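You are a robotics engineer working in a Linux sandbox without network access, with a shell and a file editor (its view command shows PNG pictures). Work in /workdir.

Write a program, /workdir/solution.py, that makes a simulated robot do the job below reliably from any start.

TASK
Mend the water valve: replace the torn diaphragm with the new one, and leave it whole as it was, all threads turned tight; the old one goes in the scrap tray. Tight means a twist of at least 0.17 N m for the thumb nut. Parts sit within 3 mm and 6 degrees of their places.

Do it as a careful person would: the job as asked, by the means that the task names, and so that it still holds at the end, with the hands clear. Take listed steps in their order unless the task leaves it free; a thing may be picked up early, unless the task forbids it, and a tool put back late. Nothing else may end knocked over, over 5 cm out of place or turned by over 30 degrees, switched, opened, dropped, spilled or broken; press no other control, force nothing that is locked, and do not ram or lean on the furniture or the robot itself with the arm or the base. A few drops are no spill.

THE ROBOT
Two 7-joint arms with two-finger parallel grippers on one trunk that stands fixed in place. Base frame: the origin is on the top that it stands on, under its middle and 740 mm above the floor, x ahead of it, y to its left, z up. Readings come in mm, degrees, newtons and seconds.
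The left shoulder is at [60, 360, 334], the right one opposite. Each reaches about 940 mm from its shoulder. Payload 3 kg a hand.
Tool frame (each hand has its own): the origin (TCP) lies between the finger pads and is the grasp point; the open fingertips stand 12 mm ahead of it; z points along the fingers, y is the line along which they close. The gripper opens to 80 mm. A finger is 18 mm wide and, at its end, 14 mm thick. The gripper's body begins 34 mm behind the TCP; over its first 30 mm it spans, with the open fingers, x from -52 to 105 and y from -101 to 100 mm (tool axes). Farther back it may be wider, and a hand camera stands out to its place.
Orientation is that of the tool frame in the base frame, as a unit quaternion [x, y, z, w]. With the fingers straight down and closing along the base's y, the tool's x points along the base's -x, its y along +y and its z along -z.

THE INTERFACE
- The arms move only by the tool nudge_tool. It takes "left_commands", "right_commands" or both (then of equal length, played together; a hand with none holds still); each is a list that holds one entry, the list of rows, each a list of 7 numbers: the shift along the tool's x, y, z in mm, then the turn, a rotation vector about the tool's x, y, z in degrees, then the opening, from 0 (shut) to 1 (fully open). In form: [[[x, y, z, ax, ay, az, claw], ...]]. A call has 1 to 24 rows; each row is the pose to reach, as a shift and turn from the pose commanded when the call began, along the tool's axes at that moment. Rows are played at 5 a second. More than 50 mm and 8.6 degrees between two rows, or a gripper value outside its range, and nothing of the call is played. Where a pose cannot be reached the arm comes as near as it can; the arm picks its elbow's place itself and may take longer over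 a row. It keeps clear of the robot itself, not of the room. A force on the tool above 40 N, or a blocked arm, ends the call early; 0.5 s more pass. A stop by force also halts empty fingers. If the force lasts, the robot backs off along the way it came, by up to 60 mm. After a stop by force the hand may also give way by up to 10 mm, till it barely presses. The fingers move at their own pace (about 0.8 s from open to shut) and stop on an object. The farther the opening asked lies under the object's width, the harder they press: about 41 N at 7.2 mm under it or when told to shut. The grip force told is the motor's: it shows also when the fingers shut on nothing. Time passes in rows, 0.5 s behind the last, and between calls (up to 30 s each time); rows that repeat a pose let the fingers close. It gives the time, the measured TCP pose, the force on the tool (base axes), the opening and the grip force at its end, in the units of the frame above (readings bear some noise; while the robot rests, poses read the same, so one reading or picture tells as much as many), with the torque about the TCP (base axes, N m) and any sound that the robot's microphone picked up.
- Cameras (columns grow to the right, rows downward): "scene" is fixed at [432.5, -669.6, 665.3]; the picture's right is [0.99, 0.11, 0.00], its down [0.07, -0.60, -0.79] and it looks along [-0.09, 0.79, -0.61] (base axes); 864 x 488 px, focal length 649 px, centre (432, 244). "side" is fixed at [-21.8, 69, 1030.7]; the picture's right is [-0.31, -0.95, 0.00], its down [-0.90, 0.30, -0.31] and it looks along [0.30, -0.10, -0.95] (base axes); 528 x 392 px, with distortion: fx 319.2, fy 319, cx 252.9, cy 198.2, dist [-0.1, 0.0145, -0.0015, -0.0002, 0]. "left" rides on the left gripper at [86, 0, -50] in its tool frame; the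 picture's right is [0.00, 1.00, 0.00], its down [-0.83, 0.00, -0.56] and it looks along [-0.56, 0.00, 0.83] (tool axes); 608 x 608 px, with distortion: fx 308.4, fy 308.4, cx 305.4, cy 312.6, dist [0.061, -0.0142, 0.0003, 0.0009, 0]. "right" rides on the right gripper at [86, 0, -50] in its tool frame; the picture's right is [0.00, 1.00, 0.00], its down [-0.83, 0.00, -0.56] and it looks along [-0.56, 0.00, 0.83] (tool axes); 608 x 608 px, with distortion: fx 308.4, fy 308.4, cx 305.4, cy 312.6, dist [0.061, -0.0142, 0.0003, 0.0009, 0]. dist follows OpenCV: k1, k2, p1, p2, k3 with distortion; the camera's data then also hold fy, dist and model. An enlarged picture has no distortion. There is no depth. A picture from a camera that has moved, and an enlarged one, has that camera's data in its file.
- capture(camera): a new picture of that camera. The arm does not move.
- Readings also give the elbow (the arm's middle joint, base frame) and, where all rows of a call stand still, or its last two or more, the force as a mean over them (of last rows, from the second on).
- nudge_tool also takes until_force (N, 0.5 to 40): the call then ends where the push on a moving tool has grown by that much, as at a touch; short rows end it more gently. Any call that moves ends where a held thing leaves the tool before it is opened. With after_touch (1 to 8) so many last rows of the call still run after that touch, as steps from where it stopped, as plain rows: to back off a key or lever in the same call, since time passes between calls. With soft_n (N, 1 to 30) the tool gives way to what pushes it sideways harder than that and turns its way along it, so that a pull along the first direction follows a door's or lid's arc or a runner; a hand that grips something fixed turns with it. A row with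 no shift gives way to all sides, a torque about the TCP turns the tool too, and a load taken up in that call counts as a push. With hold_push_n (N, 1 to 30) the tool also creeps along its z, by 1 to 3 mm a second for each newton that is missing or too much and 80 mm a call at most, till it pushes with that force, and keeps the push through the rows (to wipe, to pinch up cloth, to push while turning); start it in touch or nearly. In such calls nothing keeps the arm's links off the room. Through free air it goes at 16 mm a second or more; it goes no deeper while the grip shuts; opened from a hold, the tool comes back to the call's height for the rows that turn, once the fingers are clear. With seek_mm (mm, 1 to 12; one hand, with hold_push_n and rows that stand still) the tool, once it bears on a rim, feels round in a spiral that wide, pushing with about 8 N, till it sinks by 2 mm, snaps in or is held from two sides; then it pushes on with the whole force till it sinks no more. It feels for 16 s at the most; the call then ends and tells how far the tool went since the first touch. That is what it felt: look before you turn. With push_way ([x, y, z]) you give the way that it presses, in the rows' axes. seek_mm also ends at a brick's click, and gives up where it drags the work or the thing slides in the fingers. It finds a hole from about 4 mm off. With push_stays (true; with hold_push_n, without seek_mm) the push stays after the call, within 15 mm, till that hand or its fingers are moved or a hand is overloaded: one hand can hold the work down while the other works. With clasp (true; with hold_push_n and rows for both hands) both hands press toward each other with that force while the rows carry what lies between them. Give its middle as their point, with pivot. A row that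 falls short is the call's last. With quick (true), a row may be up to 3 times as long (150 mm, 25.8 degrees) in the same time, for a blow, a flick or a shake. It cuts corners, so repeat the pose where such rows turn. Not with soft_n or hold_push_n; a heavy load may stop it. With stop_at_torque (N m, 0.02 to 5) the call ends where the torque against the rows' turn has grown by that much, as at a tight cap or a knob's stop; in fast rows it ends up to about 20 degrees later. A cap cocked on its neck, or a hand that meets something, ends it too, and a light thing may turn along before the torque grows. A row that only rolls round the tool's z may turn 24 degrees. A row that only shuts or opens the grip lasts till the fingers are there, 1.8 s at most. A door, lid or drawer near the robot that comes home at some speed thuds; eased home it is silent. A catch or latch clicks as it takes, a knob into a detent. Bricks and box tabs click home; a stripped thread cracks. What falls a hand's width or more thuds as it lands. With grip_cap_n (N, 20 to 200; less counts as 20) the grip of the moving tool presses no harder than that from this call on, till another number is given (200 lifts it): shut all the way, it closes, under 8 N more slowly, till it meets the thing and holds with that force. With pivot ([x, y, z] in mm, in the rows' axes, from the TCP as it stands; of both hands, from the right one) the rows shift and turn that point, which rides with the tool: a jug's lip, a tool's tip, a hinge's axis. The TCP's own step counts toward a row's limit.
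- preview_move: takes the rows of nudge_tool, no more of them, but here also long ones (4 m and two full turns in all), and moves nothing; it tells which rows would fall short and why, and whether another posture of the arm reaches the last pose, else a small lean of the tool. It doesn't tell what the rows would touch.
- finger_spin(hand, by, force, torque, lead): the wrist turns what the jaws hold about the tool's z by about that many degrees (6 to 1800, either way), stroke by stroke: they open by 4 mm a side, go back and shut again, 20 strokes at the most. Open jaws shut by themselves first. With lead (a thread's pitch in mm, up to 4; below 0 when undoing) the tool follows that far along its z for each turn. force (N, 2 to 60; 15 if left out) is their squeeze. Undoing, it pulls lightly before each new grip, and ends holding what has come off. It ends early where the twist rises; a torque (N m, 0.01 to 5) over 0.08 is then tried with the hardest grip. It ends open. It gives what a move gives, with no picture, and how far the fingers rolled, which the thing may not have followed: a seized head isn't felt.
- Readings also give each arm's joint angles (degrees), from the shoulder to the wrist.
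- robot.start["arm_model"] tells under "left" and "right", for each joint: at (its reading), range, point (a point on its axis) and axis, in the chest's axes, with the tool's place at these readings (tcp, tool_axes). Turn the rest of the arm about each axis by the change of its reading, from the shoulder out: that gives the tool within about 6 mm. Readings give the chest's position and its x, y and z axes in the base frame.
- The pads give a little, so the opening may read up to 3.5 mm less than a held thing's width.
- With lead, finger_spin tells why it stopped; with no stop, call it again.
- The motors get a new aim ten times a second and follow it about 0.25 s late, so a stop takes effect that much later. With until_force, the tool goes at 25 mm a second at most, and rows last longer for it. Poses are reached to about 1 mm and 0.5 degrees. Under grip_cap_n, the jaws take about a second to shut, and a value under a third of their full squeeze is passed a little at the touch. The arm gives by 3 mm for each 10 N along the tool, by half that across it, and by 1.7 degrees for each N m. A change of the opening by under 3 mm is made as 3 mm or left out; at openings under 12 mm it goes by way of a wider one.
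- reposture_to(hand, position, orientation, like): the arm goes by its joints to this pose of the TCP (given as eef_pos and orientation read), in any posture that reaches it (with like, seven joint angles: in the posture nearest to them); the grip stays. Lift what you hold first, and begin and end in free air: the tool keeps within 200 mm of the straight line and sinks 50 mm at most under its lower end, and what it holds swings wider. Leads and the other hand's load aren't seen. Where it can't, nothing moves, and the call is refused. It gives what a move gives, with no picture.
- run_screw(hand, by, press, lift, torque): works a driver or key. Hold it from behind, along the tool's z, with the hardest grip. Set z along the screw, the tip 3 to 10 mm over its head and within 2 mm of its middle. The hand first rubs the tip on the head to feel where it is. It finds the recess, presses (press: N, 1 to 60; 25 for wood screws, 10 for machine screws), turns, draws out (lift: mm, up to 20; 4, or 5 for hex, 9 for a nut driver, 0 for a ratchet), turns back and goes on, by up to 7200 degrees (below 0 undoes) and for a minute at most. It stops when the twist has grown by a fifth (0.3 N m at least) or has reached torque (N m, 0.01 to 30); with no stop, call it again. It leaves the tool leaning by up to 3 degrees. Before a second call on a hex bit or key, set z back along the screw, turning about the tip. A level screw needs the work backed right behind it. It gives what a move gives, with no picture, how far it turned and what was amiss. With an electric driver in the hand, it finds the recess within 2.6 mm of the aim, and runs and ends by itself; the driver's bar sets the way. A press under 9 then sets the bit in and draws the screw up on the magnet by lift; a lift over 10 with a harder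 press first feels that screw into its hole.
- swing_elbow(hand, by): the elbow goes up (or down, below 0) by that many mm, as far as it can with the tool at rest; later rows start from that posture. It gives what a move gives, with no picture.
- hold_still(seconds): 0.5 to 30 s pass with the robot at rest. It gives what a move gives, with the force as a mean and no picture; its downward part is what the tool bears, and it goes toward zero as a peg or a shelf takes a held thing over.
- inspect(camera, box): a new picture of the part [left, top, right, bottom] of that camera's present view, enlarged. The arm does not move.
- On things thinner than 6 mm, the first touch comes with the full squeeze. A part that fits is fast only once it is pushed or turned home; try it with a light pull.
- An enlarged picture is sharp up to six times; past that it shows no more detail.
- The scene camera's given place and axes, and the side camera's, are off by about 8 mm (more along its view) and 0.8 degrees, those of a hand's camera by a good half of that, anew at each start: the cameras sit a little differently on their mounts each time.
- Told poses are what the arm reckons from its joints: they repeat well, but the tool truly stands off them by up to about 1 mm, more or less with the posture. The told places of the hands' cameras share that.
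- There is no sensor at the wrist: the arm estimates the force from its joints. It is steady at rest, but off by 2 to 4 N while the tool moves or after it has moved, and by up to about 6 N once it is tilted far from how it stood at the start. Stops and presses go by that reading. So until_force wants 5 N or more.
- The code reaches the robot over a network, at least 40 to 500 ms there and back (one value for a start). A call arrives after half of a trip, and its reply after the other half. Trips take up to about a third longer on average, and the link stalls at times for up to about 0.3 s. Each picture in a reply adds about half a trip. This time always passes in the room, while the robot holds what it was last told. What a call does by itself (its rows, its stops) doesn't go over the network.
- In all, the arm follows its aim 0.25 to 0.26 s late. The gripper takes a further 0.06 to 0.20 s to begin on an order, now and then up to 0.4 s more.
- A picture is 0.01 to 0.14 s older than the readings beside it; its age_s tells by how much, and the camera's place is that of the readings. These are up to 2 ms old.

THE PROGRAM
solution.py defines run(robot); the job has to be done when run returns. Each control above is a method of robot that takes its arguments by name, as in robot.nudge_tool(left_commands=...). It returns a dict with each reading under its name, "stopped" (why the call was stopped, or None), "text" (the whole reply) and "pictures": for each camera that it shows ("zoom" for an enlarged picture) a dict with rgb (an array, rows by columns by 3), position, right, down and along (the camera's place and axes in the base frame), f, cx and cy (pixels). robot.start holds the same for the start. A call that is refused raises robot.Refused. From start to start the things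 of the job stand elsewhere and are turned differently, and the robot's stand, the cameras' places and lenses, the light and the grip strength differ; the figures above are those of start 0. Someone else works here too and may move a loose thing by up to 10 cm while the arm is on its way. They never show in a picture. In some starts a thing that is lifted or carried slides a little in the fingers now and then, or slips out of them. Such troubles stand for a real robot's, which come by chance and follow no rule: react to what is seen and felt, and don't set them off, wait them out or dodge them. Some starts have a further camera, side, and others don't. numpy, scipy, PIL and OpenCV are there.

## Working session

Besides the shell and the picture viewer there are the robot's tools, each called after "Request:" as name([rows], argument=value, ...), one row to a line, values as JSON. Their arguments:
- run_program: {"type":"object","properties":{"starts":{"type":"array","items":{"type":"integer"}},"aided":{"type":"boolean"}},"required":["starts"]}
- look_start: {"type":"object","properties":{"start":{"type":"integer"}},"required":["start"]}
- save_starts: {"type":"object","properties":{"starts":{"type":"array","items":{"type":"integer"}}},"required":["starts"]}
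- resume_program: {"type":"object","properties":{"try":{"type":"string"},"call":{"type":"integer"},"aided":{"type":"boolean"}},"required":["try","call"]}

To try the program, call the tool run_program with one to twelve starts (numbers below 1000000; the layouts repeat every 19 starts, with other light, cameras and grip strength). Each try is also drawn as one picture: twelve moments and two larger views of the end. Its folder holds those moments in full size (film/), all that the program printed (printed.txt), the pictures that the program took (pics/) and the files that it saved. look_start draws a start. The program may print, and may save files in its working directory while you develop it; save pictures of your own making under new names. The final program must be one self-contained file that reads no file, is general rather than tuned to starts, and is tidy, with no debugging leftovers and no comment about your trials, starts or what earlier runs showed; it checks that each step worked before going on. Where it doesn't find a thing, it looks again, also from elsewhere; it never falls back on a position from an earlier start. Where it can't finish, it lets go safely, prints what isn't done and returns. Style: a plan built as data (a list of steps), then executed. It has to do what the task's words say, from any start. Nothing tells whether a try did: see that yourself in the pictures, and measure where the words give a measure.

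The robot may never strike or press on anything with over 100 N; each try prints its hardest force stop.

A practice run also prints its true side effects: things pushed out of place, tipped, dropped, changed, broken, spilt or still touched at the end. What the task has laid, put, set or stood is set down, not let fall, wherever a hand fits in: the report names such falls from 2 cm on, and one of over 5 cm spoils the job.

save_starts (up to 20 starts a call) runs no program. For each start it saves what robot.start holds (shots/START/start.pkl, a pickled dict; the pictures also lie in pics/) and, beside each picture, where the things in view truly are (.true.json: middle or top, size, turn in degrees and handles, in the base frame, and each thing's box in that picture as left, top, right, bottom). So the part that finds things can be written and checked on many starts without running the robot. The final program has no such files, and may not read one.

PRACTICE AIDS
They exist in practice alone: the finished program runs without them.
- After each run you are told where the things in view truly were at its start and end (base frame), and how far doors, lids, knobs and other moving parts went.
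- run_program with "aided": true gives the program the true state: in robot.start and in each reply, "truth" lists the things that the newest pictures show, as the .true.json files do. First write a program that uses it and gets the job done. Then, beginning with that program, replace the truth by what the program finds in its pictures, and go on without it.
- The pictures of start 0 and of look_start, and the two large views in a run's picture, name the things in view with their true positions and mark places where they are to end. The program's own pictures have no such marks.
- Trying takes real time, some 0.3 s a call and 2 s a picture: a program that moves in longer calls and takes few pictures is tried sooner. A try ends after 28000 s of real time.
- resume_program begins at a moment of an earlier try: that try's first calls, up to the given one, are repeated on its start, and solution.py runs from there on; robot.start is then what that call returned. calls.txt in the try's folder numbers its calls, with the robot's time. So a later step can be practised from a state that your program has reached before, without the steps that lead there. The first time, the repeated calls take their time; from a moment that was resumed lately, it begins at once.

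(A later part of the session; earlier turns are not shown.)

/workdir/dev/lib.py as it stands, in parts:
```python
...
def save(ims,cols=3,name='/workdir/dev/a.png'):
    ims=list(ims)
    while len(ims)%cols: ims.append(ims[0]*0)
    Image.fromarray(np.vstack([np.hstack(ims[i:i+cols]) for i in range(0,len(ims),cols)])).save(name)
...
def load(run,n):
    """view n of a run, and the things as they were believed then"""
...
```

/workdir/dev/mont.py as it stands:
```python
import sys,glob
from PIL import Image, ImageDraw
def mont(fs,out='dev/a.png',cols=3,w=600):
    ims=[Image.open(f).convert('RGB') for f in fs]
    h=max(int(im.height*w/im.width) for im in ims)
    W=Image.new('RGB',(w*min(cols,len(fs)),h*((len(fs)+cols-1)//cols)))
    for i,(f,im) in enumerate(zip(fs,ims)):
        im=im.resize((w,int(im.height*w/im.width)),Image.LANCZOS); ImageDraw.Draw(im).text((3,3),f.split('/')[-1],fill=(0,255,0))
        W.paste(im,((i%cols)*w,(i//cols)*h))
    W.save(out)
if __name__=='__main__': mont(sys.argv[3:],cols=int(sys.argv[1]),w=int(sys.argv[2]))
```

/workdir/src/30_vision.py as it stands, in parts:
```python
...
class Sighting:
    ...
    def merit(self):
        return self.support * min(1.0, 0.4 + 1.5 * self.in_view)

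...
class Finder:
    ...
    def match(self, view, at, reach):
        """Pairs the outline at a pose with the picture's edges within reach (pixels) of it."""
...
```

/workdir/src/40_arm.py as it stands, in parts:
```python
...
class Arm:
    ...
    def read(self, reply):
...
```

```bash
cd /workdir && cat > dev/ev <<'E'
#!/bin/bash
# events of all starts of a run
for d in runs/$1_start${2:-*}; do echo "--- ${d#runs/}"; grep -E '^([a-zA-Z])' $d/printed.txt | sed -E 's/Not done.*//; s/  +/ /g; s/\.0//g; s/\. / /g; s/\.\]/]/g' | cut -c1-${3:-170}; done
E
chmod +x dev/ev; dev/ev 014
```

```text
--- 014_start0
INJECT first nut 2 of 11
set aside first nut: the first nut slipped out of the fingers
SCAN first nut|[93, 96, 99]|[267, -3, 20]|130| -> [264 -4 21] tilt 178 merit 0.69 truth ([264, -4, 21], 179) (22s)
SCAN first nut|[102, 105, 108]|[264, -4, 21]|25| -> [264 -4 21] tilt 179 merit 0.58 truth ([264, -4, 21], 179) (32s)
Stopped: there is no room to grip the first nut 
END call 111 t 233.8 wall 413
--- 014_start10
INJECT first nut 14 of 24
set aside first nut: the first nut slipped out of the fingers
SCAN first nut|[92, 95, 98]|[277, -93, 20]|130| -> [271 -72 17] tilt 75 merit 0.64 truth ([271, -72, 17], 74) (29s)
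SCAN first nut|[101, 104, 107]|[271, -72, 17]|25| -> [271 -72 17] tilt 74 merit 0.76 truth ([271, -72, 17], 74) (32s)
Stopped: there is no room to grip the first nut 
END call 112 t 261.7 wall 445
--- 014_start13
INJECT first nut 1 of 24
set aside first nut: the first nut slipped out of the fingers
SCAN first nut|[94, 97, 100]|[280, -108, 20]|130| -> [ 280 -103 72] tilt 1 merit 0.78 truth ([280, -103, 72], 1) (36s)
INJECT second nut 3 of 12
set aside second nut: the second nut slipped out of the fingers
SCAN second nut|[180, 183, 186]|[282, 40, 20]|130| -> [316 15 17] tilt 76 merit 0.78 truth ([316, 15, 17], 76) (40s)
Stopped: there is no room to grip the second nut 
END call 189 t 464.4 wall 780
--- 014_start17
INJECT first nut 8 of 24
set aside first nut: the first nut slipped out of the fingers
SCAN first nut|[96, 99, 102]|[277, -124, 20]|130| -> [ 282 -164 11] tilt 75 merit 0.81 truth ([282, -164, 11], 75) (23s)
Stopped: there is no room to grip the first nut 
END call 105 t 214.6 wall 382
--- 014_start2
INJECT first nut 11 of 14
set aside first nut: the first nut slipped out of the fingers
SCAN first nut|[96, 99, 102]|[304, -85, 20]|130| -> [304 -75 14] tilt 0 merit 0.91 truth ([303, -75, 14], 0) (25s)
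INJECT cover 10 of 14
set aside cover: the cover slipped out of the fingers
SCAN cover|[189, 192, 195]|[161, 84, 20]|130| -> [171 86 18] tilt 0 merit 0.86 truth ([170, 86, 19], 0) (16s)
INJECT torn diaphragm 15 of 19
scrap torn diaphragm: the torn diaphragm slipped out of the fingers
SCAN torn diaphragm|[263, 266, 269]|[229, -180, 20]|130| -> [ 245 -138 23] tilt 23 merit 0.82 truth ([245, -138, 24], 23) (26s)
fit new diaphragm: the new diaphragm is not where it was
SCAN new diaphragm|[302, 305, 311]|[234, 245, 20]|130| -> [281 318 7] tilt 0 merit 0.82 truth ([281, 317, 8], 0) (15s)
fit new diaphragm: the new diaphragm has to be gripped anew
INJECT new diaphragm 21 of 24
fit new diaphragm: the new diaphragm slipped out of the fingers
SCAN new diaphragm|[361, 364, 367]|[256, 175, 20]|130| -> [306 179 26] tilt 40 merit 0.78 truth ([306, 179, 26], 40) (32s)
MATE push plate
MATE push plate
SCAN scrap tray|[687, 690, 693]|[235, -196, 20]|130| -> [ 236 -170 11] tilt 0 merit 0.51 truth ([239, -185, 11], 0) (16s)
SCAN scrap tray|[696, 699, 702]|[236, -170, 11]|25| -> [ 240 -185 11] tilt 0 merit 0.65 truth ([239, -185, 11], 0) (18s)
The valve is mended.
END call 706 t 1236.9 wall 2038
--- 014_start5
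INJECT cover 6 of 24
set aside cover: the cover slipped out of the fingers
SCAN cover|[154, 157, 160]|[243, 43, 20]|130| -> [325 64 46] tilt 91 merit 0.33 truth ([230, 49, 65], 1) (40s)
SCAN cover|[163, 166, 169]|[325, 64, 46]|25| -> [300 68 44] tilt 80 merit 0.18 truth ([230, 49, 65], 1) (37s)
SCAN cover|[172, 175, 178]|[330, 0, 20]|130| -> [230 49 65] tilt 1 merit 0.84 truth ([230, 49, 65], 1) (42s)
INJECT push plate 5 of 24
set aside push plate: the push plate slipped out of the fingers
SCAN push plate|[222, 225, 228]|[230, 48, 20]|130| -> [230 47 70] tilt 1 merit 0.80 truth ([230, 47, 69], 1) (28s)
INJECT torn diaphragm 3 of 20
scrap torn diaphragm: the torn diaphragm slipped out of the fingers
SCAN torn diaphragm|[278, 281, 284]|[254, -1, 20]|130| -> [235 42 53] tilt 6 merit 0.79 truth ([234, 41, 53], 6) (27s)
INJECT new diaphragm 23 of 24
fit new diaphragm: the new diaphragm slipped out of the fingers
SCAN new diaphragm|[404, 407, 410]|[480, -303, 20]|130| -> [ 485 -323 8] tilt 0 merit 0.86 truth ([485, -323, 8], 0) (16s)
tighten first nut: the first nut is not tight yet
tighten first nut: the first nut is not tight yet
INJECT second nut 10 of 24
fit second nut: the second nut slipped out of the fingers
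SCAN second nut|[655, 658]|[238, 206, 20]|130| -> [240 223 14] tilt 0 merit 0.89 truth ([241, 223, 14], 0) (16s)
The valve is mended.
END call 769 t 1512.7 wall 2418
--- 014_start6
INJECT first nut 18 of 24
set aside first nut: the first nut slipped out of the fingers
SCAN first nut|[96, 99, 102]|[258, -213, 20]|130| -> [ 315 -252 12] tilt 90 merit 0.73 truth ([315, -253, 12], 90) (26s)
SCAN first nut|[105, 108, 111]|[315, -252, 12]|25| -> [ 314 -252 12] tilt 90 merit 0.70 truth ([315, -253, 12], 90) (33s)
set aside first nut: the fingers met something on their way to the first nut
set aside first nut: the fingers met something on their way to the first nut
set aside first nut: the fingers met something on their way to the first nut
set aside first nut: the fingers met something on their way to the first nut
set aside first nut: the fingers met something on their way to the first nut
set aside first nut: the fingers met something on their way to the first nut
Stopped: there is no room to grip the first nut 
END call 157 t 286.6 wall 491
--- 014_start9
INJECT second nut 3 of 17
set aside second nut: the second nut slipped out of the fingers
SCAN second nut|[144, 147, 150]|[281, 76, 20]|130| -> [249 57 18] tilt 88 merit 0.47 truth ([250, 57, 18], 88) (24s)
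SCAN second nut|[153, 156, 159]|[249, 57, 18]|25| -> [249 57 18] tilt 88 merit 0.67 truth ([250, 57, 18], 88) (29s)
Stopped: there is no room to grip the second nut 
END call 162 t 385.6 wall 671
```

```bash
cd /workdir && cat > dev/t.py <<'E'
exec(open('/workdir/dev/lib.py').read())
ims=[]
for s,n in ((0,96),(10,95),(13,183),(17,99),(9,147),(6,99)):
    v,T=load(f'014_start{s}',n); ims.append(cv2.resize(np.clip(v.image,0,255).astype(np.uint8),(460,460),interpolation=cv2.INTER_AREA))
save(ims)
E
python dev/t.py
```

```text
(no output)
```

View /workdir/dev/a.png

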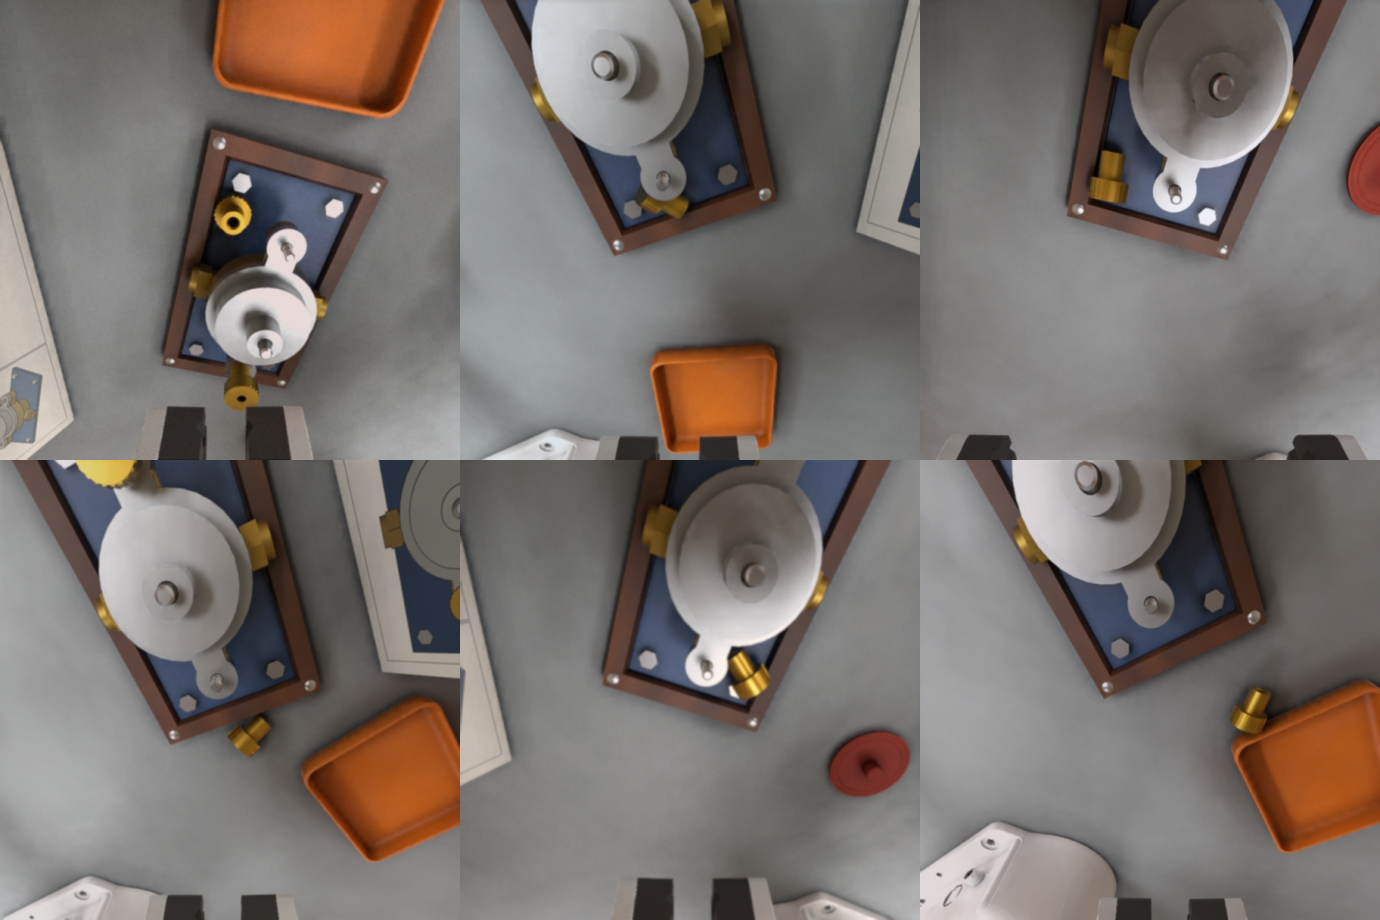

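```bash
cd /workdir && cat > dev/lb <<'E'
#!/bin/bash
# brief log of calls from..to
dev/lg $1 . 500 | awk -v a=$2 -v b=$3 '{ if (match($0,/#[0-9]+/)) n=substr($0,RSTART+1,RLENGTH-1)+0; if (n>=a && n<=b) print }' | sed -E "s/nudge //; s/ Tz [-0-9.]+//; s/ g [0-9.]+//; s/ t[0-9.]+ / /; s/(left|right) hand would fall short: [^(]*//; s/stopped in //; s/\((left|right) hand\)://; s/\{'grip_cap_n': 200\} //; s/-?0\.0,/0/g; s/,//g; s/ \([0-9.]+s\)//; s/ merit.*//" | cut -c1-${4:-170}
E
chmod +x dev/lb; grep STEP runs/014_start5/printed.txt | awk '{printf "%s:%s ",$3,$(NF-4)}'; echo; dev/lb 014_start5 325 400 | grep -v ' n1 ' | awk '/preview/{c++; if(c>3)next}1' | head -40; dev/lg 014_start5 'finge|see.*first nut' 250 | tail -14 | cut -c1-220
```

```text
0:0 1:4 2:8 3:21 4:39 5:45 6:79 7:86 8:120 9:128 10:199 11:250 12:306 13:442 14:476 15:512 16:537 17:622 18:691 19:738 20:758 21:766 
 #325 preview (row 10: the arm would meet the other arm; short by 279.0 mm and 0.0 degrees; another posture of the arm reaches the last pose)
 #326 preview (row 15: the arm would meet the other arm; short by 4.0 mm and 3.0 degrees; another posture of the arm reaches the last pose)
 #327 preview (row 17: the arm would meet the other arm; short by 6.0 mm and 3.0 degrees; another posture of the arm reaches the last pose)
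 #362 r n24 [-191.5 58.3 0.7 -36.6 7.8 102.9 0.4] -> [178.3 172.4 344.0] yaw 1.2 lean 32.6 w 32.2 F [-2.2 0.2 -2.3] q [59 -2 9 123 38 62 52]
 #363 r n13 [-124.3 -60.5 255.5 -1.8 2.0 26.8 0.4] -> [158.6 179.9 54.2] yaw -29.7 lean 34.6 w 32.2 F [-1.4 2.2 1.5] q [61 30 14 125 60 32 48]
 see#364 new diaphragm: [134.64 193.61 0.64] [-0.01 -0.06 -0. ] moved [ 0.34 -0.05 0.64] sup 0.94 view 1.00
 #367 r n13 [0.1 -0.4 30.5 0.1 -0.1 -0.3 0.3] {'until_force': 10} -> [137.9 191.1 22.0] yaw -29.8 lean 35.2 w 25.2 F [-0.1 2.4 2.8] q [62 36 16 122 63 28 46]
 #373 r n5 [6.8 0 -9.9 0 0 0 0.0] {'until_force': 15} -> [138.5 191.6 34.5] yaw -29.7 lean 34.6 w 10.0 F [0.3 0.7 -1.6] q [64 34 14 123 62 30 48]
 see#374 new diaphragm: [134.39 193.15 12.72] [-2. 1.65 -0.43] moved [ 0.06 -0.36 -0.12] sup 0.63 view 0.80
 see#374 new diaphragm: [134.67 193.66 13.07] [-0.61 0.51 1.55] moved [0.34 0.15 0.22] sup 0.63 view 0.80
 #395 r n24 [6.9 -0.5 -304.7 7.7 -16.4 -32.1 0.0] -> [138.6 190.6 185.0] yaw -29.9 lean 34.7 w 10.0 F [-3.7 0.7 0.5] q [64 13 12 129 51 41 65] right hand out of reach app
 #396 r n24 [-231.8 -55.0 -286.8 29.4 -30.5 -69.9 0.0] -> [418.4 -32.8 289.2] yaw 44.4 lean 7.0 w 10.0 F [-5.4 2.2 1.0] q [47 -6 -2 132 -7 58 4]
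INJECT new diaphragm 23 of 24
 #398 r n24 [147.7 -230.9 33.5 26.2 8.7 -72.5 0.0] -> [475.8 -302.5 287.2] yaw 116.5 lean 30.3 w 0.0 F [-4.6 1.0 2.3] q [34 -28 -22 157 -54 41 -67]
fit new diaphragm: the new diaphragm slipped out of the fingers
 see#545 first nut: [230.3 -3.08 57.6 ] [ 1.05 -0.02 -59.8 ] moved [-0.06 0.33 -0.09] sup 0.91 view 1.00 merit 0.91 (0.2s)
 #577 t1129.0 finge l n1 [0] {'hand': 'left', 'by': 60, 'force': 40, 'torque': 0.3, 'lead': 1.0} -> [230.2, -3.5, 83.5] yaw -172.7 lean 0.6 w 35.5 g 0.1 F [0.1, -1.4, -0.9] Tz 0.05 q [54, 8, 10, 155, -6, 17, -103] finger
 see#580 first nut: [230.26 -3.19 52.38] [ 1.04 -0.02 -59.8 ] moved [-0.07 -0.17 -1.34] sup 0.87 view 1.00 merit 0.87 (0.2s)
 see#584 first nut: [230.35 -3.28 52.12] [ 1.03 0.01 -59.8 ] moved [ 0.09 -0.09 -0.26] sup 0.87 view 1.00 merit 0.87 (0.2s)
 #598 t1167.8 finge l n1 [0] {'hand': 'left', 'by': 60, 'force': 40, 'torque': 0.3, 'lead': 1.0} -> [229.8, -3.6, 81.4] yaw 179.6 lean 1.2 w 36.6 g 0.1 F [0.5, -1.4, -0.7] Tz -0.03 q [40, 9, 22, 155, -16, 18, -103] finge
 see#601 first nut: [230.46 -3.12 51.85] [ 1.18 0.02 -59.8 ] moved [ 0.11 0.16 -0.27] sup 0.87 view 1.00 merit 0.87 (0.2s)
 see#605 first nut: [230.32 -3.06 51.61] [ 1.19 0.05 -59.8 ] moved [-0.14 0.06 -0.24] sup 0.89 view 1.00 merit 0.89 (0.2s)
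 #619 t1210.9 finge l n1 [0] {'hand': 'left', 'by': 60, 'force': 40, 'torque': 0.3, 'lead': 1.0} -> [229.9, -3.4, 80.6] yaw -135.0 lean 0.9 w 35.5 g 0.1 F [-2.5, -1.0, -1.6] Tz 0.05 q [44, 9, 19, 155, -12, 17, -61] the t
 see#622 first nut: [230.17 -2.91 51.7 ] [ 1.19 0.12 -59.8 ] moved [-0.15 0.15 0.09] sup 0.86 view 1.00 merit 0.86 (0.3s)
fit second nut: the second nut slipped out of the fingers
 #735 t1437.1 finge r n1 [0] {'hand': 'right', 'by': 60, 'force': 40, 'torque': 0.3, 'lead': 1.0} -> [230.2, 102.9, 81.5] yaw 87.9 lean 0.8 w 35.5 g 0.0 F [-3.3, -0.3, 1.1] Tz -0.03 q [85, 19, -14, 138, 10, 25, -25] the 
 see#742 first nut: [229.48 -0.99 53.36] [ -0.02 -0.29 -60.06] moved [-1.06 2.24 1.63] sup 0.82 view 1.00 merit 0.82 (0.3s)
 #755 t1480.3 finge r n1 [0] {'hand': 'right', 'by': 60, 'force': 40, 'torque': 0.3, 'lead': 1.0} -> [229.5, -0.1, 83.0] yaw 94.0 lean 0.1 w 36.3 g 0.1 F [-1.0, 1.8, 2.0] Tz -0.01 q [85, 8, -18, 156, 9, 16, -36] the twis
 see#758 first nut: [229.61 -1. 53.23] [ -0.84 -0.48 -59.92] moved [-0.02 -0.06 -0.46] sup 0.73 view 1.00 merit 0.73 (0.3s)
```

```bash
cd /workdir && python dev/mont.py 4 350 $(for s in 0 1 3 6 7 8 11 12 14 15 18 19; do ls shots/$s/pics/*scene.png; done); python - <<'E'
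import json,glob
for s in (0,1,3,6,7,8): print(json.load(open(glob.glob(f'/workdir/shots/{s}/pics/*scene.json')[0]))['position'],end=' ')
E
```

```text
[432.5, -669.6, 665.3] [198.7, -592.0, 758.8] [139.4, -650.2, 664.6] [-148.8, 306.2, 1148.0] [221.0, 591.9, 640.5] [279.1, -652.5, 641.9] 
```

View /workdir/dev/a.png

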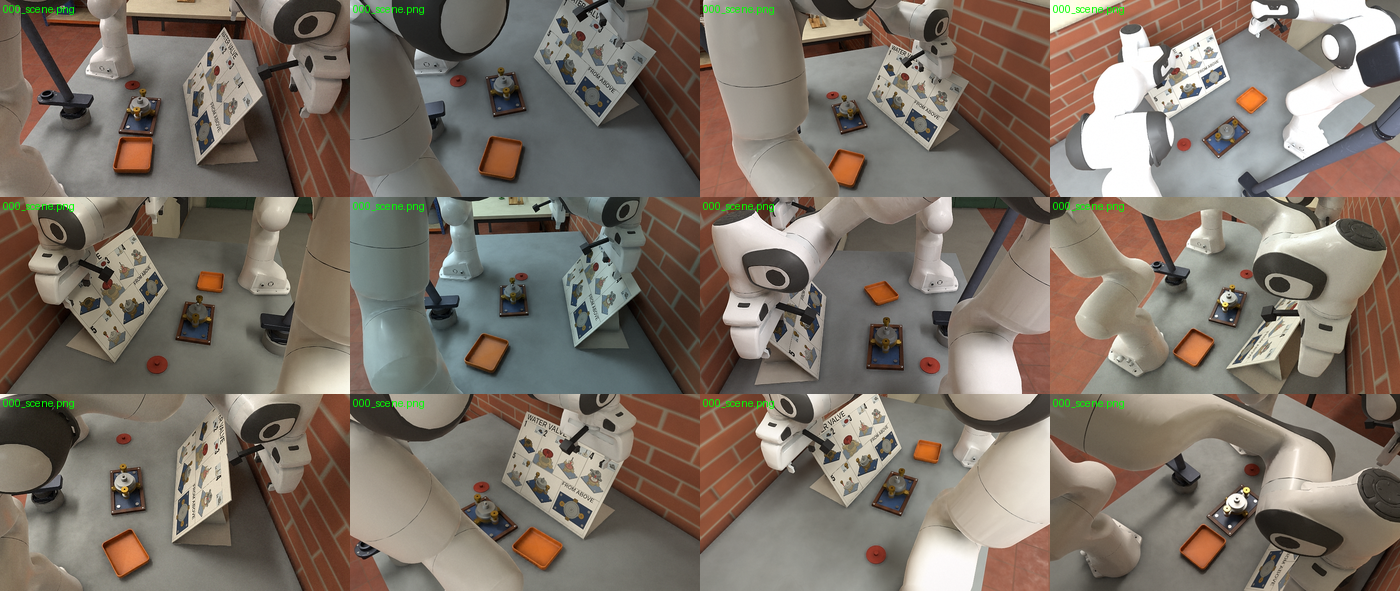

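```bash
cd /workdir && wc -l src/*.py && cat src/00_head.py src/10_geometry.py src/20_models.py
```

```text
    6 src/00_head.py
  268 src/10_geometry.py
  144 src/20_models.py
  302 src/30_vision.py
  201 src/40_arm.py
  163 src/50_bench.py
  437 src/60_job.py
 1521 total
"""Mend the water valve: swap the torn diaphragm for the new one and close the valve again.

Every thing is modelled by a few cylinders and blocks. The same models serve to find the things (their
edges are fitted to the hand cameras' pictures) and to keep the hands clear of them. The job itself is
the list PLAN at the end of this file.
"""
import itertools
from dataclasses import dataclass, field
from functools import cache, cached_property

import cv2
import numpy as np
from scipy.optimize import least_squares
from scipy.spatial.transform import Rotation

UP = np.array([0.0, 0.0, 1.0])


class Failure(Exception):
    """A step cannot be finished."""


class Setback(Exception):
    """Something went amiss, and the step has to be taken up again."""


# ---------------------------------------------------------------- poses (4 x 4, mm and degrees)

def pose(position=(0, 0, 0), turn=(0, 0, 0)):
    matrix = np.eye(4)
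    matrix[:3, :3] = cv2.Rodrigues(np.radians(np.asarray(turn, float)))[0]
    matrix[:3, 3] = position
    return matrix


def inverse(matrix):
    return np.linalg.inv(matrix)


def apply(matrix, points):
    return np.asarray(points, float) @ matrix[:3, :3].T + matrix[:3, 3]


def turn_of(matrix):
    return Rotation.from_matrix(matrix[:3, :3]).as_rotvec(degrees=True)


def moved(matrix, shift=(0, 0, 0), turn=(0, 0, 0)):
    """The pose shifted, and turned about its own origin, in base axes."""
    result = pose(turn=turn) @ matrix
    result[:3, 3] = matrix[:3, 3] + shift
    return result


def raised(matrix, height):
    return moved(matrix, height * UP)


def hand_down(position, yaw=0.0):
    """The tool pose with the fingers straight down; at no yaw its camera looks ahead."""
    return pose(position, (0, 0, yaw)) @ pose(turn=(0, 180, 0))


def between(start, goal, pace):
    """Poses from just after the start up to the goal, a row's worth apart."""
    shift, turn = goal[:3, 3] - start[:3, 3], turn_of(goal @ inverse(start))
    count = int(max(length(shift) / pace, length(turn) / 8)) + 1
    return [moved(start, shift * share, turn * share) for share in np.arange(1, count + 1) / count]


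def turn_only(matrix):
    return moved(matrix, -matrix[:3, 3])


def yaw_of(matrix):
    return np.degrees(np.arctan2(matrix[1, 0], matrix[0, 0]))


def tilt_of(matrix):
    return np.degrees(np.arccos(np.clip(matrix[2, 2], -1, 1)))


def unit(vector):
    return vector / (np.linalg.norm(vector, axis=-1, keepdims=True) + 1e-12)


def length(vector):
    return np.linalg.norm(vector, axis=-1)


def grid(*axes):
    return np.stack(np.meshgrid(*axes, indexing="ij"), -1).reshape(-1, len(axes)).astype(float)


def span(half, step):
    count = int(half / step)
    return np.arange(-count, count + 1) * step


def steps(low, high, spacing):
    return np.linspace(low, high, int(np.ceil((high - low) / spacing)) + 1)


# ---------------------------------------------------------------- solids

def slab(origin, way, low, high):
    """Where rays enter and leave the space between two planes."""
    way = np.where(np.abs(way) < 1e-9, 1e-9, way)
    first, second = (low - origin) / way, (high - origin) / way
    return np.minimum(first, second), np.maximum(first, second)


def circle(x, y, z, radius, spacing):
    angles = np.linspace(0, 2 * np.pi, max(10, int(2 * np.pi * radius / spacing)), endpoint=False)
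    cos, sin = np.cos(angles), np.sin(angles)
    return np.c_[x + radius * cos, y + radius * sin, 0 * cos + z, -sin, cos, 0 * cos]


def line(start, end, spacing):
    count = int(length(end - start) / spacing)
    shares = (np.arange(count)[:, None] + 0.5) / max(count, 1)
    return np.c_[start + shares * (end - start), np.tile(unit(end - start), (count, 1))]


@dataclass
class Cylinder:
    radius: float
    low: float
    high: float
    x: float = 0.0
    y: float = 0.0
    bore: float = -np.inf

    def distance(self, points):
        out = np.hypot(points[..., 0] - self.x, points[..., 1] - self.y)
        across = np.maximum(out - self.radius, self.bore - out)
        along = np.maximum(self.low - points[..., 2], points[..., 2] - self.high)
        return np.hypot(np.maximum(across, 0), np.maximum(along, 0)) + np.minimum(np.maximum(across, along), 0)

    def entry(self, eye, ways, shrink):
        """For rays from the eye, the multiple of each way at which it enters (infinite for a miss)."""
        offset, flat = eye[..., :2] - (self.x, self.y), ways[..., :2] + 1e-6
        a, b = (flat ** 2).sum(-1), (flat * offset).sum(-1)
        root = np.sqrt(np.maximum(b ** 2 - a * ((offset ** 2).sum(-1) - (self.radius - shrink) ** 2), 0))
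        near, far = slab(eye[..., 2], ways[..., 2], self.low + shrink, self.high - shrink)
        near, far = np.maximum(near, (-b - root) / a), np.minimum(far, (-b + root) / a)
        return np.where((near < far) & (far > 0), near, np.inf)

    def edges(self, eye, spacing):
        """Rows of point and tangent: both rims, and the flanks as seen from the eye."""
        rows = [circle(self.x, self.y, z, self.radius, spacing) for z in (self.low, self.high)]
        offset = eye[:2] - (self.x, self.y)
        if length(offset) > 1.1 * self.radius:
            for side in (-1, 1):
                angle = np.arctan2(offset[1], offset[0]) + side * np.arccos(self.radius / length(offset))
                foot = np.array([self.x + self.radius * np.cos(angle), self.y + self.radius * np.sin(angle), 0])
                rows.append(line(foot + self.low * UP, foot + self.high * UP, spacing))
        return np.vstack(rows)

    def skin(self, spacing):
        rings = [(z, self.radius) for z in steps(self.low, self.high, spacing)]
        rings += [(z, radius) for z in (self.low, self.high) for radius in np.arange(1, self.radius - 1, spacing)]
        return np.vstack([circle(self.x, self.y, z, radius, spacing)[:, :3] for z, radius in rings])


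class Block:
    def __init__(self, low, high, at=None):
        self.half = (np.array(high, float) - low) / 2
        self.at = (np.eye(4) if at is None else at) @ pose(low + self.half)
        self.into = inverse(self.at)

    def distance(self, points):
        outside = np.abs(apply(self.into, points)) - self.half
        return length(np.maximum(outside, 0)) + np.minimum(outside.max(-1), 0)

    def entry(self, eye, ways, shrink):
        near, far = slab(apply(self.into, eye), ways @ self.at[:3, :3], shrink - self.half, self.half - shrink)
        near, far = near.max(-1), far.min(-1)
        return np.where((near < far) & (far > 0), near, np.inf)

    def edges(self, eye, spacing):
        signs = grid((-1, 1), (-1, 1), (-1, 1))
        return np.vstack([line(*apply(self.at, np.array([a, b]) * self.half), spacing)
                          for a, b in itertools.combinations(signs, 2) if (a != b).sum() == 1])

    def skin(self, spacing):
        points = grid(*(steps(-half, half, spacing) for half in self.half))
        return apply(self.at, points[np.isclose(np.abs(points), self.half).any(1)])


@dataclass(eq=False)
class Thing:
    """A shape in its own frame, and where that frame is believed to be."""
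    name: str
    solids: list                                 # these show edges
    fillers: list = field(default_factory=list)  # these only take up room
    rims: list = field(default_factory=list)     # further circles: x, y, z, radius
    tint: str = None
    yaws: tuple = (0,)                           # the turns to try when looking for it
    pose: np.ndarray = None
    sure: bool = False                           # it has been seen at that pose

    @cached_property
    def skin(self):
        return np.vstack([solid.skin(6) for solid in self.solids + self.fillers])

    @cached_property
    def middle(self):
        return (self.skin.min(0) + self.skin.max(0)) / 2

    @cached_property
    def radius(self):
        return length(self.skin - self.middle).max()

    @property
    def centre(self):
        return apply(self.pose, self.middle)

    @property
    def standing(self):
        return tilt_of(self.pose) < 4 and self.pose[2, 3] < 2.5

    @property
    def members(self):
        return {self: pose()}

    def distance(self, points):
        local = apply(inverse(self.pose), points)
        return np.min([solid.distance(local) for solid in self.solids + self.fillers], axis=0)

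    def entry(self, at, eye, ways, shrink=0.0):
        into = inverse(at)
        eye, ways = apply(into, eye), ways @ into[:3, :3].T
        return np.min([solid.entry(eye, ways, shrink) for solid in self.solids + self.fillers], axis=0)

    def top(self, points, margin):
        """Height of the thing, grown by the margin, at the points' x and y."""
        sky, heights = 1000.0, np.full(len(points), -np.inf)
        near = length(points[:, :2] - self.centre[:2]) < self.radius + 2 * margin
        if near.any():
            eyes = points[near] * (1, 1, 0) + sky * UP
            heights[near] = sky - self.entry(self.pose, eyes, -UP, -margin)
        return heights

    def outline(self, at, eye, spacing):
        """Points and tangents (base frame) of the edges that the eye would see with the thing at a pose."""
        local_eye = apply(inverse(at), eye)
        rows = np.vstack([solid.edges(local_eye, spacing) for solid in self.solids]
                         + [circle(*rim, spacing) for rim in self.rims])
        points = apply(at, rows[:, :3])
        shown = self.entry(at, eye, points - eye, 0.12) >= 1
        return points[shown], rows[shown, 3:] @ at[:3, :3].T


class Group:
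    """Things that are fitted to a picture as one rigid whole, in the frame of the first."""
    tint = None

    def __init__(self, things):
        first = things[0]
        self.name, self.pose, self.middle, self.radius = first.name, first.pose, first.middle, first.radius
        self.members = {thing: inverse(first.pose) @ thing.pose for thing in things}

    def outline(self, at, eye, spacing):
        outlines = [thing.outline(at @ offset, eye, spacing) for thing, offset in self.members.items()]
        points, tangents = (np.vstack(rows) for rows in zip(*outlines))
        shown = np.all([thing.entry(at @ offset, eye, points - eye, 0.3) >= 1
                        for thing, offset in self.members.items()], axis=0)
        return points[shown], tangents[shown]


def headroom(points, things, margin):
    """How far the points could sink before they came within the margin of a thing."""
    return min(((points[:, 2] - thing.top(points, margin)).min() for thing in things), default=np.inf)


# ---------------------------------------------------------------- the things of the job

STUD_Y = 52.0        # the studs stand this far to either side of the valve's axis
STUD_TOP = 21.0      # above the rim of the valve body, which is the origin of the valve's frame
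RIM_HEIGHT = 46.5    # above the table
PITCH = 1.0
TRAY_FLOOR = 4.0


@dataclass(eq=False)
class Part(Thing):
    """A part of the valve. Its frame is at the middle of its underside, z along its axis."""
    hold: tuple = None        # the hold from above: height of the TCP, width between the pads
    handles: tuple = ()       # where else it can be gripped across its axis: height, width
    seat: tuple = (0, 0, 0)   # its place in the valve's frame
    thread: float = 0.0       # how far above the seat its thread takes
    lead_in: float = 0.0      # how far above the seat it first meets something
    keyed: bool = False       # its turn about its axis matters
    soft: bool = False
    seated: bool = True
    squash: np.ndarray = field(default_factory=pose)

    @property
    def free_yaws(self):
        return (0,) if self.keyed else range(0, 360, 15)

    @cached_property
    def core(self):
        return Thing(self.name, [solid for solid in self.solids if solid.y == 0],
                     rims=[rim for rim in self.rims if rim[1] == 0], tint=self.tint)

    def outline(self, at, eye, spacing):
        return super().outline(at @ self.squash, eye, spacing)

    def holds(self):
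        """Rows of lean, tool pose in the part's frame and width, for fingers that close along the part's y."""
        yield 0, hand_down(self.hold[0] * UP), self.hold[1]
        for lean, (height, width), back in itertools.product(span(175, 7), self.handles, (0, 4, 8)):
            tool = hand_down(height * UP) @ pose(turn=(0, lean, 0)) @ pose(-back * UP)
            local = apply(tool, np.vstack([finger_points(width + 4), PALM]))
            if lean and min(solid.distance(local).min() for solid in self.solids) > 1.8:
                yield abs(lean) + back / 2, tool, width


def thumb_nut(name, y):
    return Part(name, [Cylinder(7.3, 0, 16), Cylinder(12.05, 16, 28)], rims=[(0, 0, 28, 3.1)], tint="brass",
                hold=(29.5, 24), handles=((23, 24), (19, 24)), seat=(0, y, 6), thread=6.3, lead_in=STUD_TOP - 6)


def valve_cover():
    ears = [Cylinder(12, 0, 6, y=y) for y in (-STUD_Y, STUD_Y)]
    return Part("cover", [Cylinder(38, 0, 6), Cylinder(31, 6, 21), Cylinder(11, 21, 37)] + ears,
                [Block((-9.4, -47, -0.3), (9.4, 47, 6.3))],
                [(0, 0, 37, 4.55)] + [(0, y, z, 3.45) for y in (-STUD_Y, STUD_Y) for z in (0, 6)],
                tint="grey", yaws=range(-90, 90, 10), hold=(35, 22), handles=((31, 22), (35, 22), (16, 62)),
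                lead_in=30, keyed=True)


def push_plate():
    return Part("push plate", [Cylinder(24, 0, 3), Cylinder(11, 3, 15), Cylinder(4, 15, 46)],
                rims=[(0, 0, 47, 3)], tint="grey", hold=(18, 22),
                handles=((13, 22), (26, 8), (33, 8), (40, 8), (2, 48)), lead_in=12)


def diaphragm(name, tint, seated):
    return Part(name, [Cylinder(32.5, 1, 4), Cylinder(7, 4, 15)], [Cylinder(10, 0, 1)], [(0, 0, 16, 6)],
                tint=tint, hold=(18, 14), handles=((12, 14), (15, 14), (2.5, 65)), seat=(0, 0, -4), lead_in=4,
                soft=True, seated=seated)


def valve_body():
    solids = [Cylinder(38, -14.5, 0, bore=33)]
    fillers = [Cylinder(31, -39, -14.5, bore=26), Block((-45, -85, -46), (45, 85, -39)),
               Block((-9.8, -49, -11.3), (9.8, -35, 0.3)), Block((-9.8, 35, -11.3), (9.8, 49, 0.3)),
               Block((-52, -10, -35), (-28, 10, -14)), Block((28, -10, -35), (52, 10, -14))]
    fillers += [Cylinder(6.5, -39, -33.5, x, y) for x in (-33, 33) for y in (-73, 73)]
    rims = []
    for y in (-STUD_Y, STUD_Y):
        solids += [Cylinder(11, -11, 0, y=y), Cylinder(3, 0, STUD_TOP - 1, y=y)]
        rims.append((0, y, STUD_TOP, 2))
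    return Thing("valve body", solids, fillers, rims)


def walls(half_x, half_y, thickness, low, high, corner=0.0):
    """The four walls of a rectangle, which stop short of its corners."""
    return [Block((-along + corner, across - thickness, low), (along - corner, across, high), pose(turn=(0, 0, yaw)))
            for yaw, along, across in zip((0, 90, 180, 270), (half_x, half_y) * 2, (half_y, half_x) * 2)]


def valve_frame():
    return Thing("valve's frame", walls(59.5, 99.5, 12, 11.7, 12), walls(59.5, 99.5, 12, 0, 12))


def scrap_tray():
    return Thing("scrap tray", walls(65, 55, 0.3, 21.9, 22.2, corner=11),
                 walls(65, 55, 3, 0, 22) + [Block((-65, -55, 0), (65, 55, TRAY_FLOOR))], tint="orange",
                 yaws=range(0, 180, 10))


def leaflet():
    lean = pose((0, -94.5, 2.5), (-29, 0, 0))
    return Thing("leaflet", [Block((-210.5, 0, 0), (210.5, 0.3, 301.5), lean)],
                 [Block((-210, 0, 0), (210, 6, 301), lean), Block((-200, -90, 0), (200, 96.5, 2))],
                 yaws=range(-135, -44, 5))


def mast():
    return Thing("mast", [Cylinder(55, 0, 50), Cylinder(48, 50, 95), Block((-110, -32, 95), (75, 32, 117)),
                          Block((-18, -18, 0), (18, 18, 700), pose((0, 0, 115), (0, -17, 0)))], pose=pose())


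def robot_body(shoulders):
    """The mast between the arms, and the arms' feet."""
    solids = mast().solids
    for x, y, z in shoulders:
        solids += [Cylinder(75, 0, 140, x, y), Cylinder(65, 140, z + 65, x, y),
                   Block((x - 155, y - 95, 0), (x, y + 95, 80))]
    return Thing("robot", solids, pose=pose())


def fingers(width):
    """Blocks of the two fingers in the tool frame."""
    blocks = []
    for yaw in (0, 180):
        pad = pose(turn=(0, 0, yaw)) @ pose((0, width / 2, 0))
        blocks += [Block((-9, 0, -7), (9, 14, 12), pad),
                   Block((-11, -1, -32), (11, 10, 0), pad @ pose((0, 7, -6), (22, 0, 0)))]
    return blocks


@cache
def finger_points(width):
    return np.vstack([block.skin(7) for block in fingers(width)])


HAND_BODY = Block((-20, -102, -50), (20, 102, -34))
PALM = np.vstack([HAND_BODY.skin(8),
                  Block((-28, -102, -108), (28, 102, -60)).skin(20),
                  Block((-54, -15, -86), (-30, 15, -46)).skin(12),
                  Block((-13, -13, -26), (13, 13, 0), pose((86, 0, -50), (0, -34, 0))).skin(13),
                  Block((30, -6, -98), (76, 6, -70)).skin(16),
                  Block((-80, -80, -150), (30, 30, -118)).skin(40)])
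```

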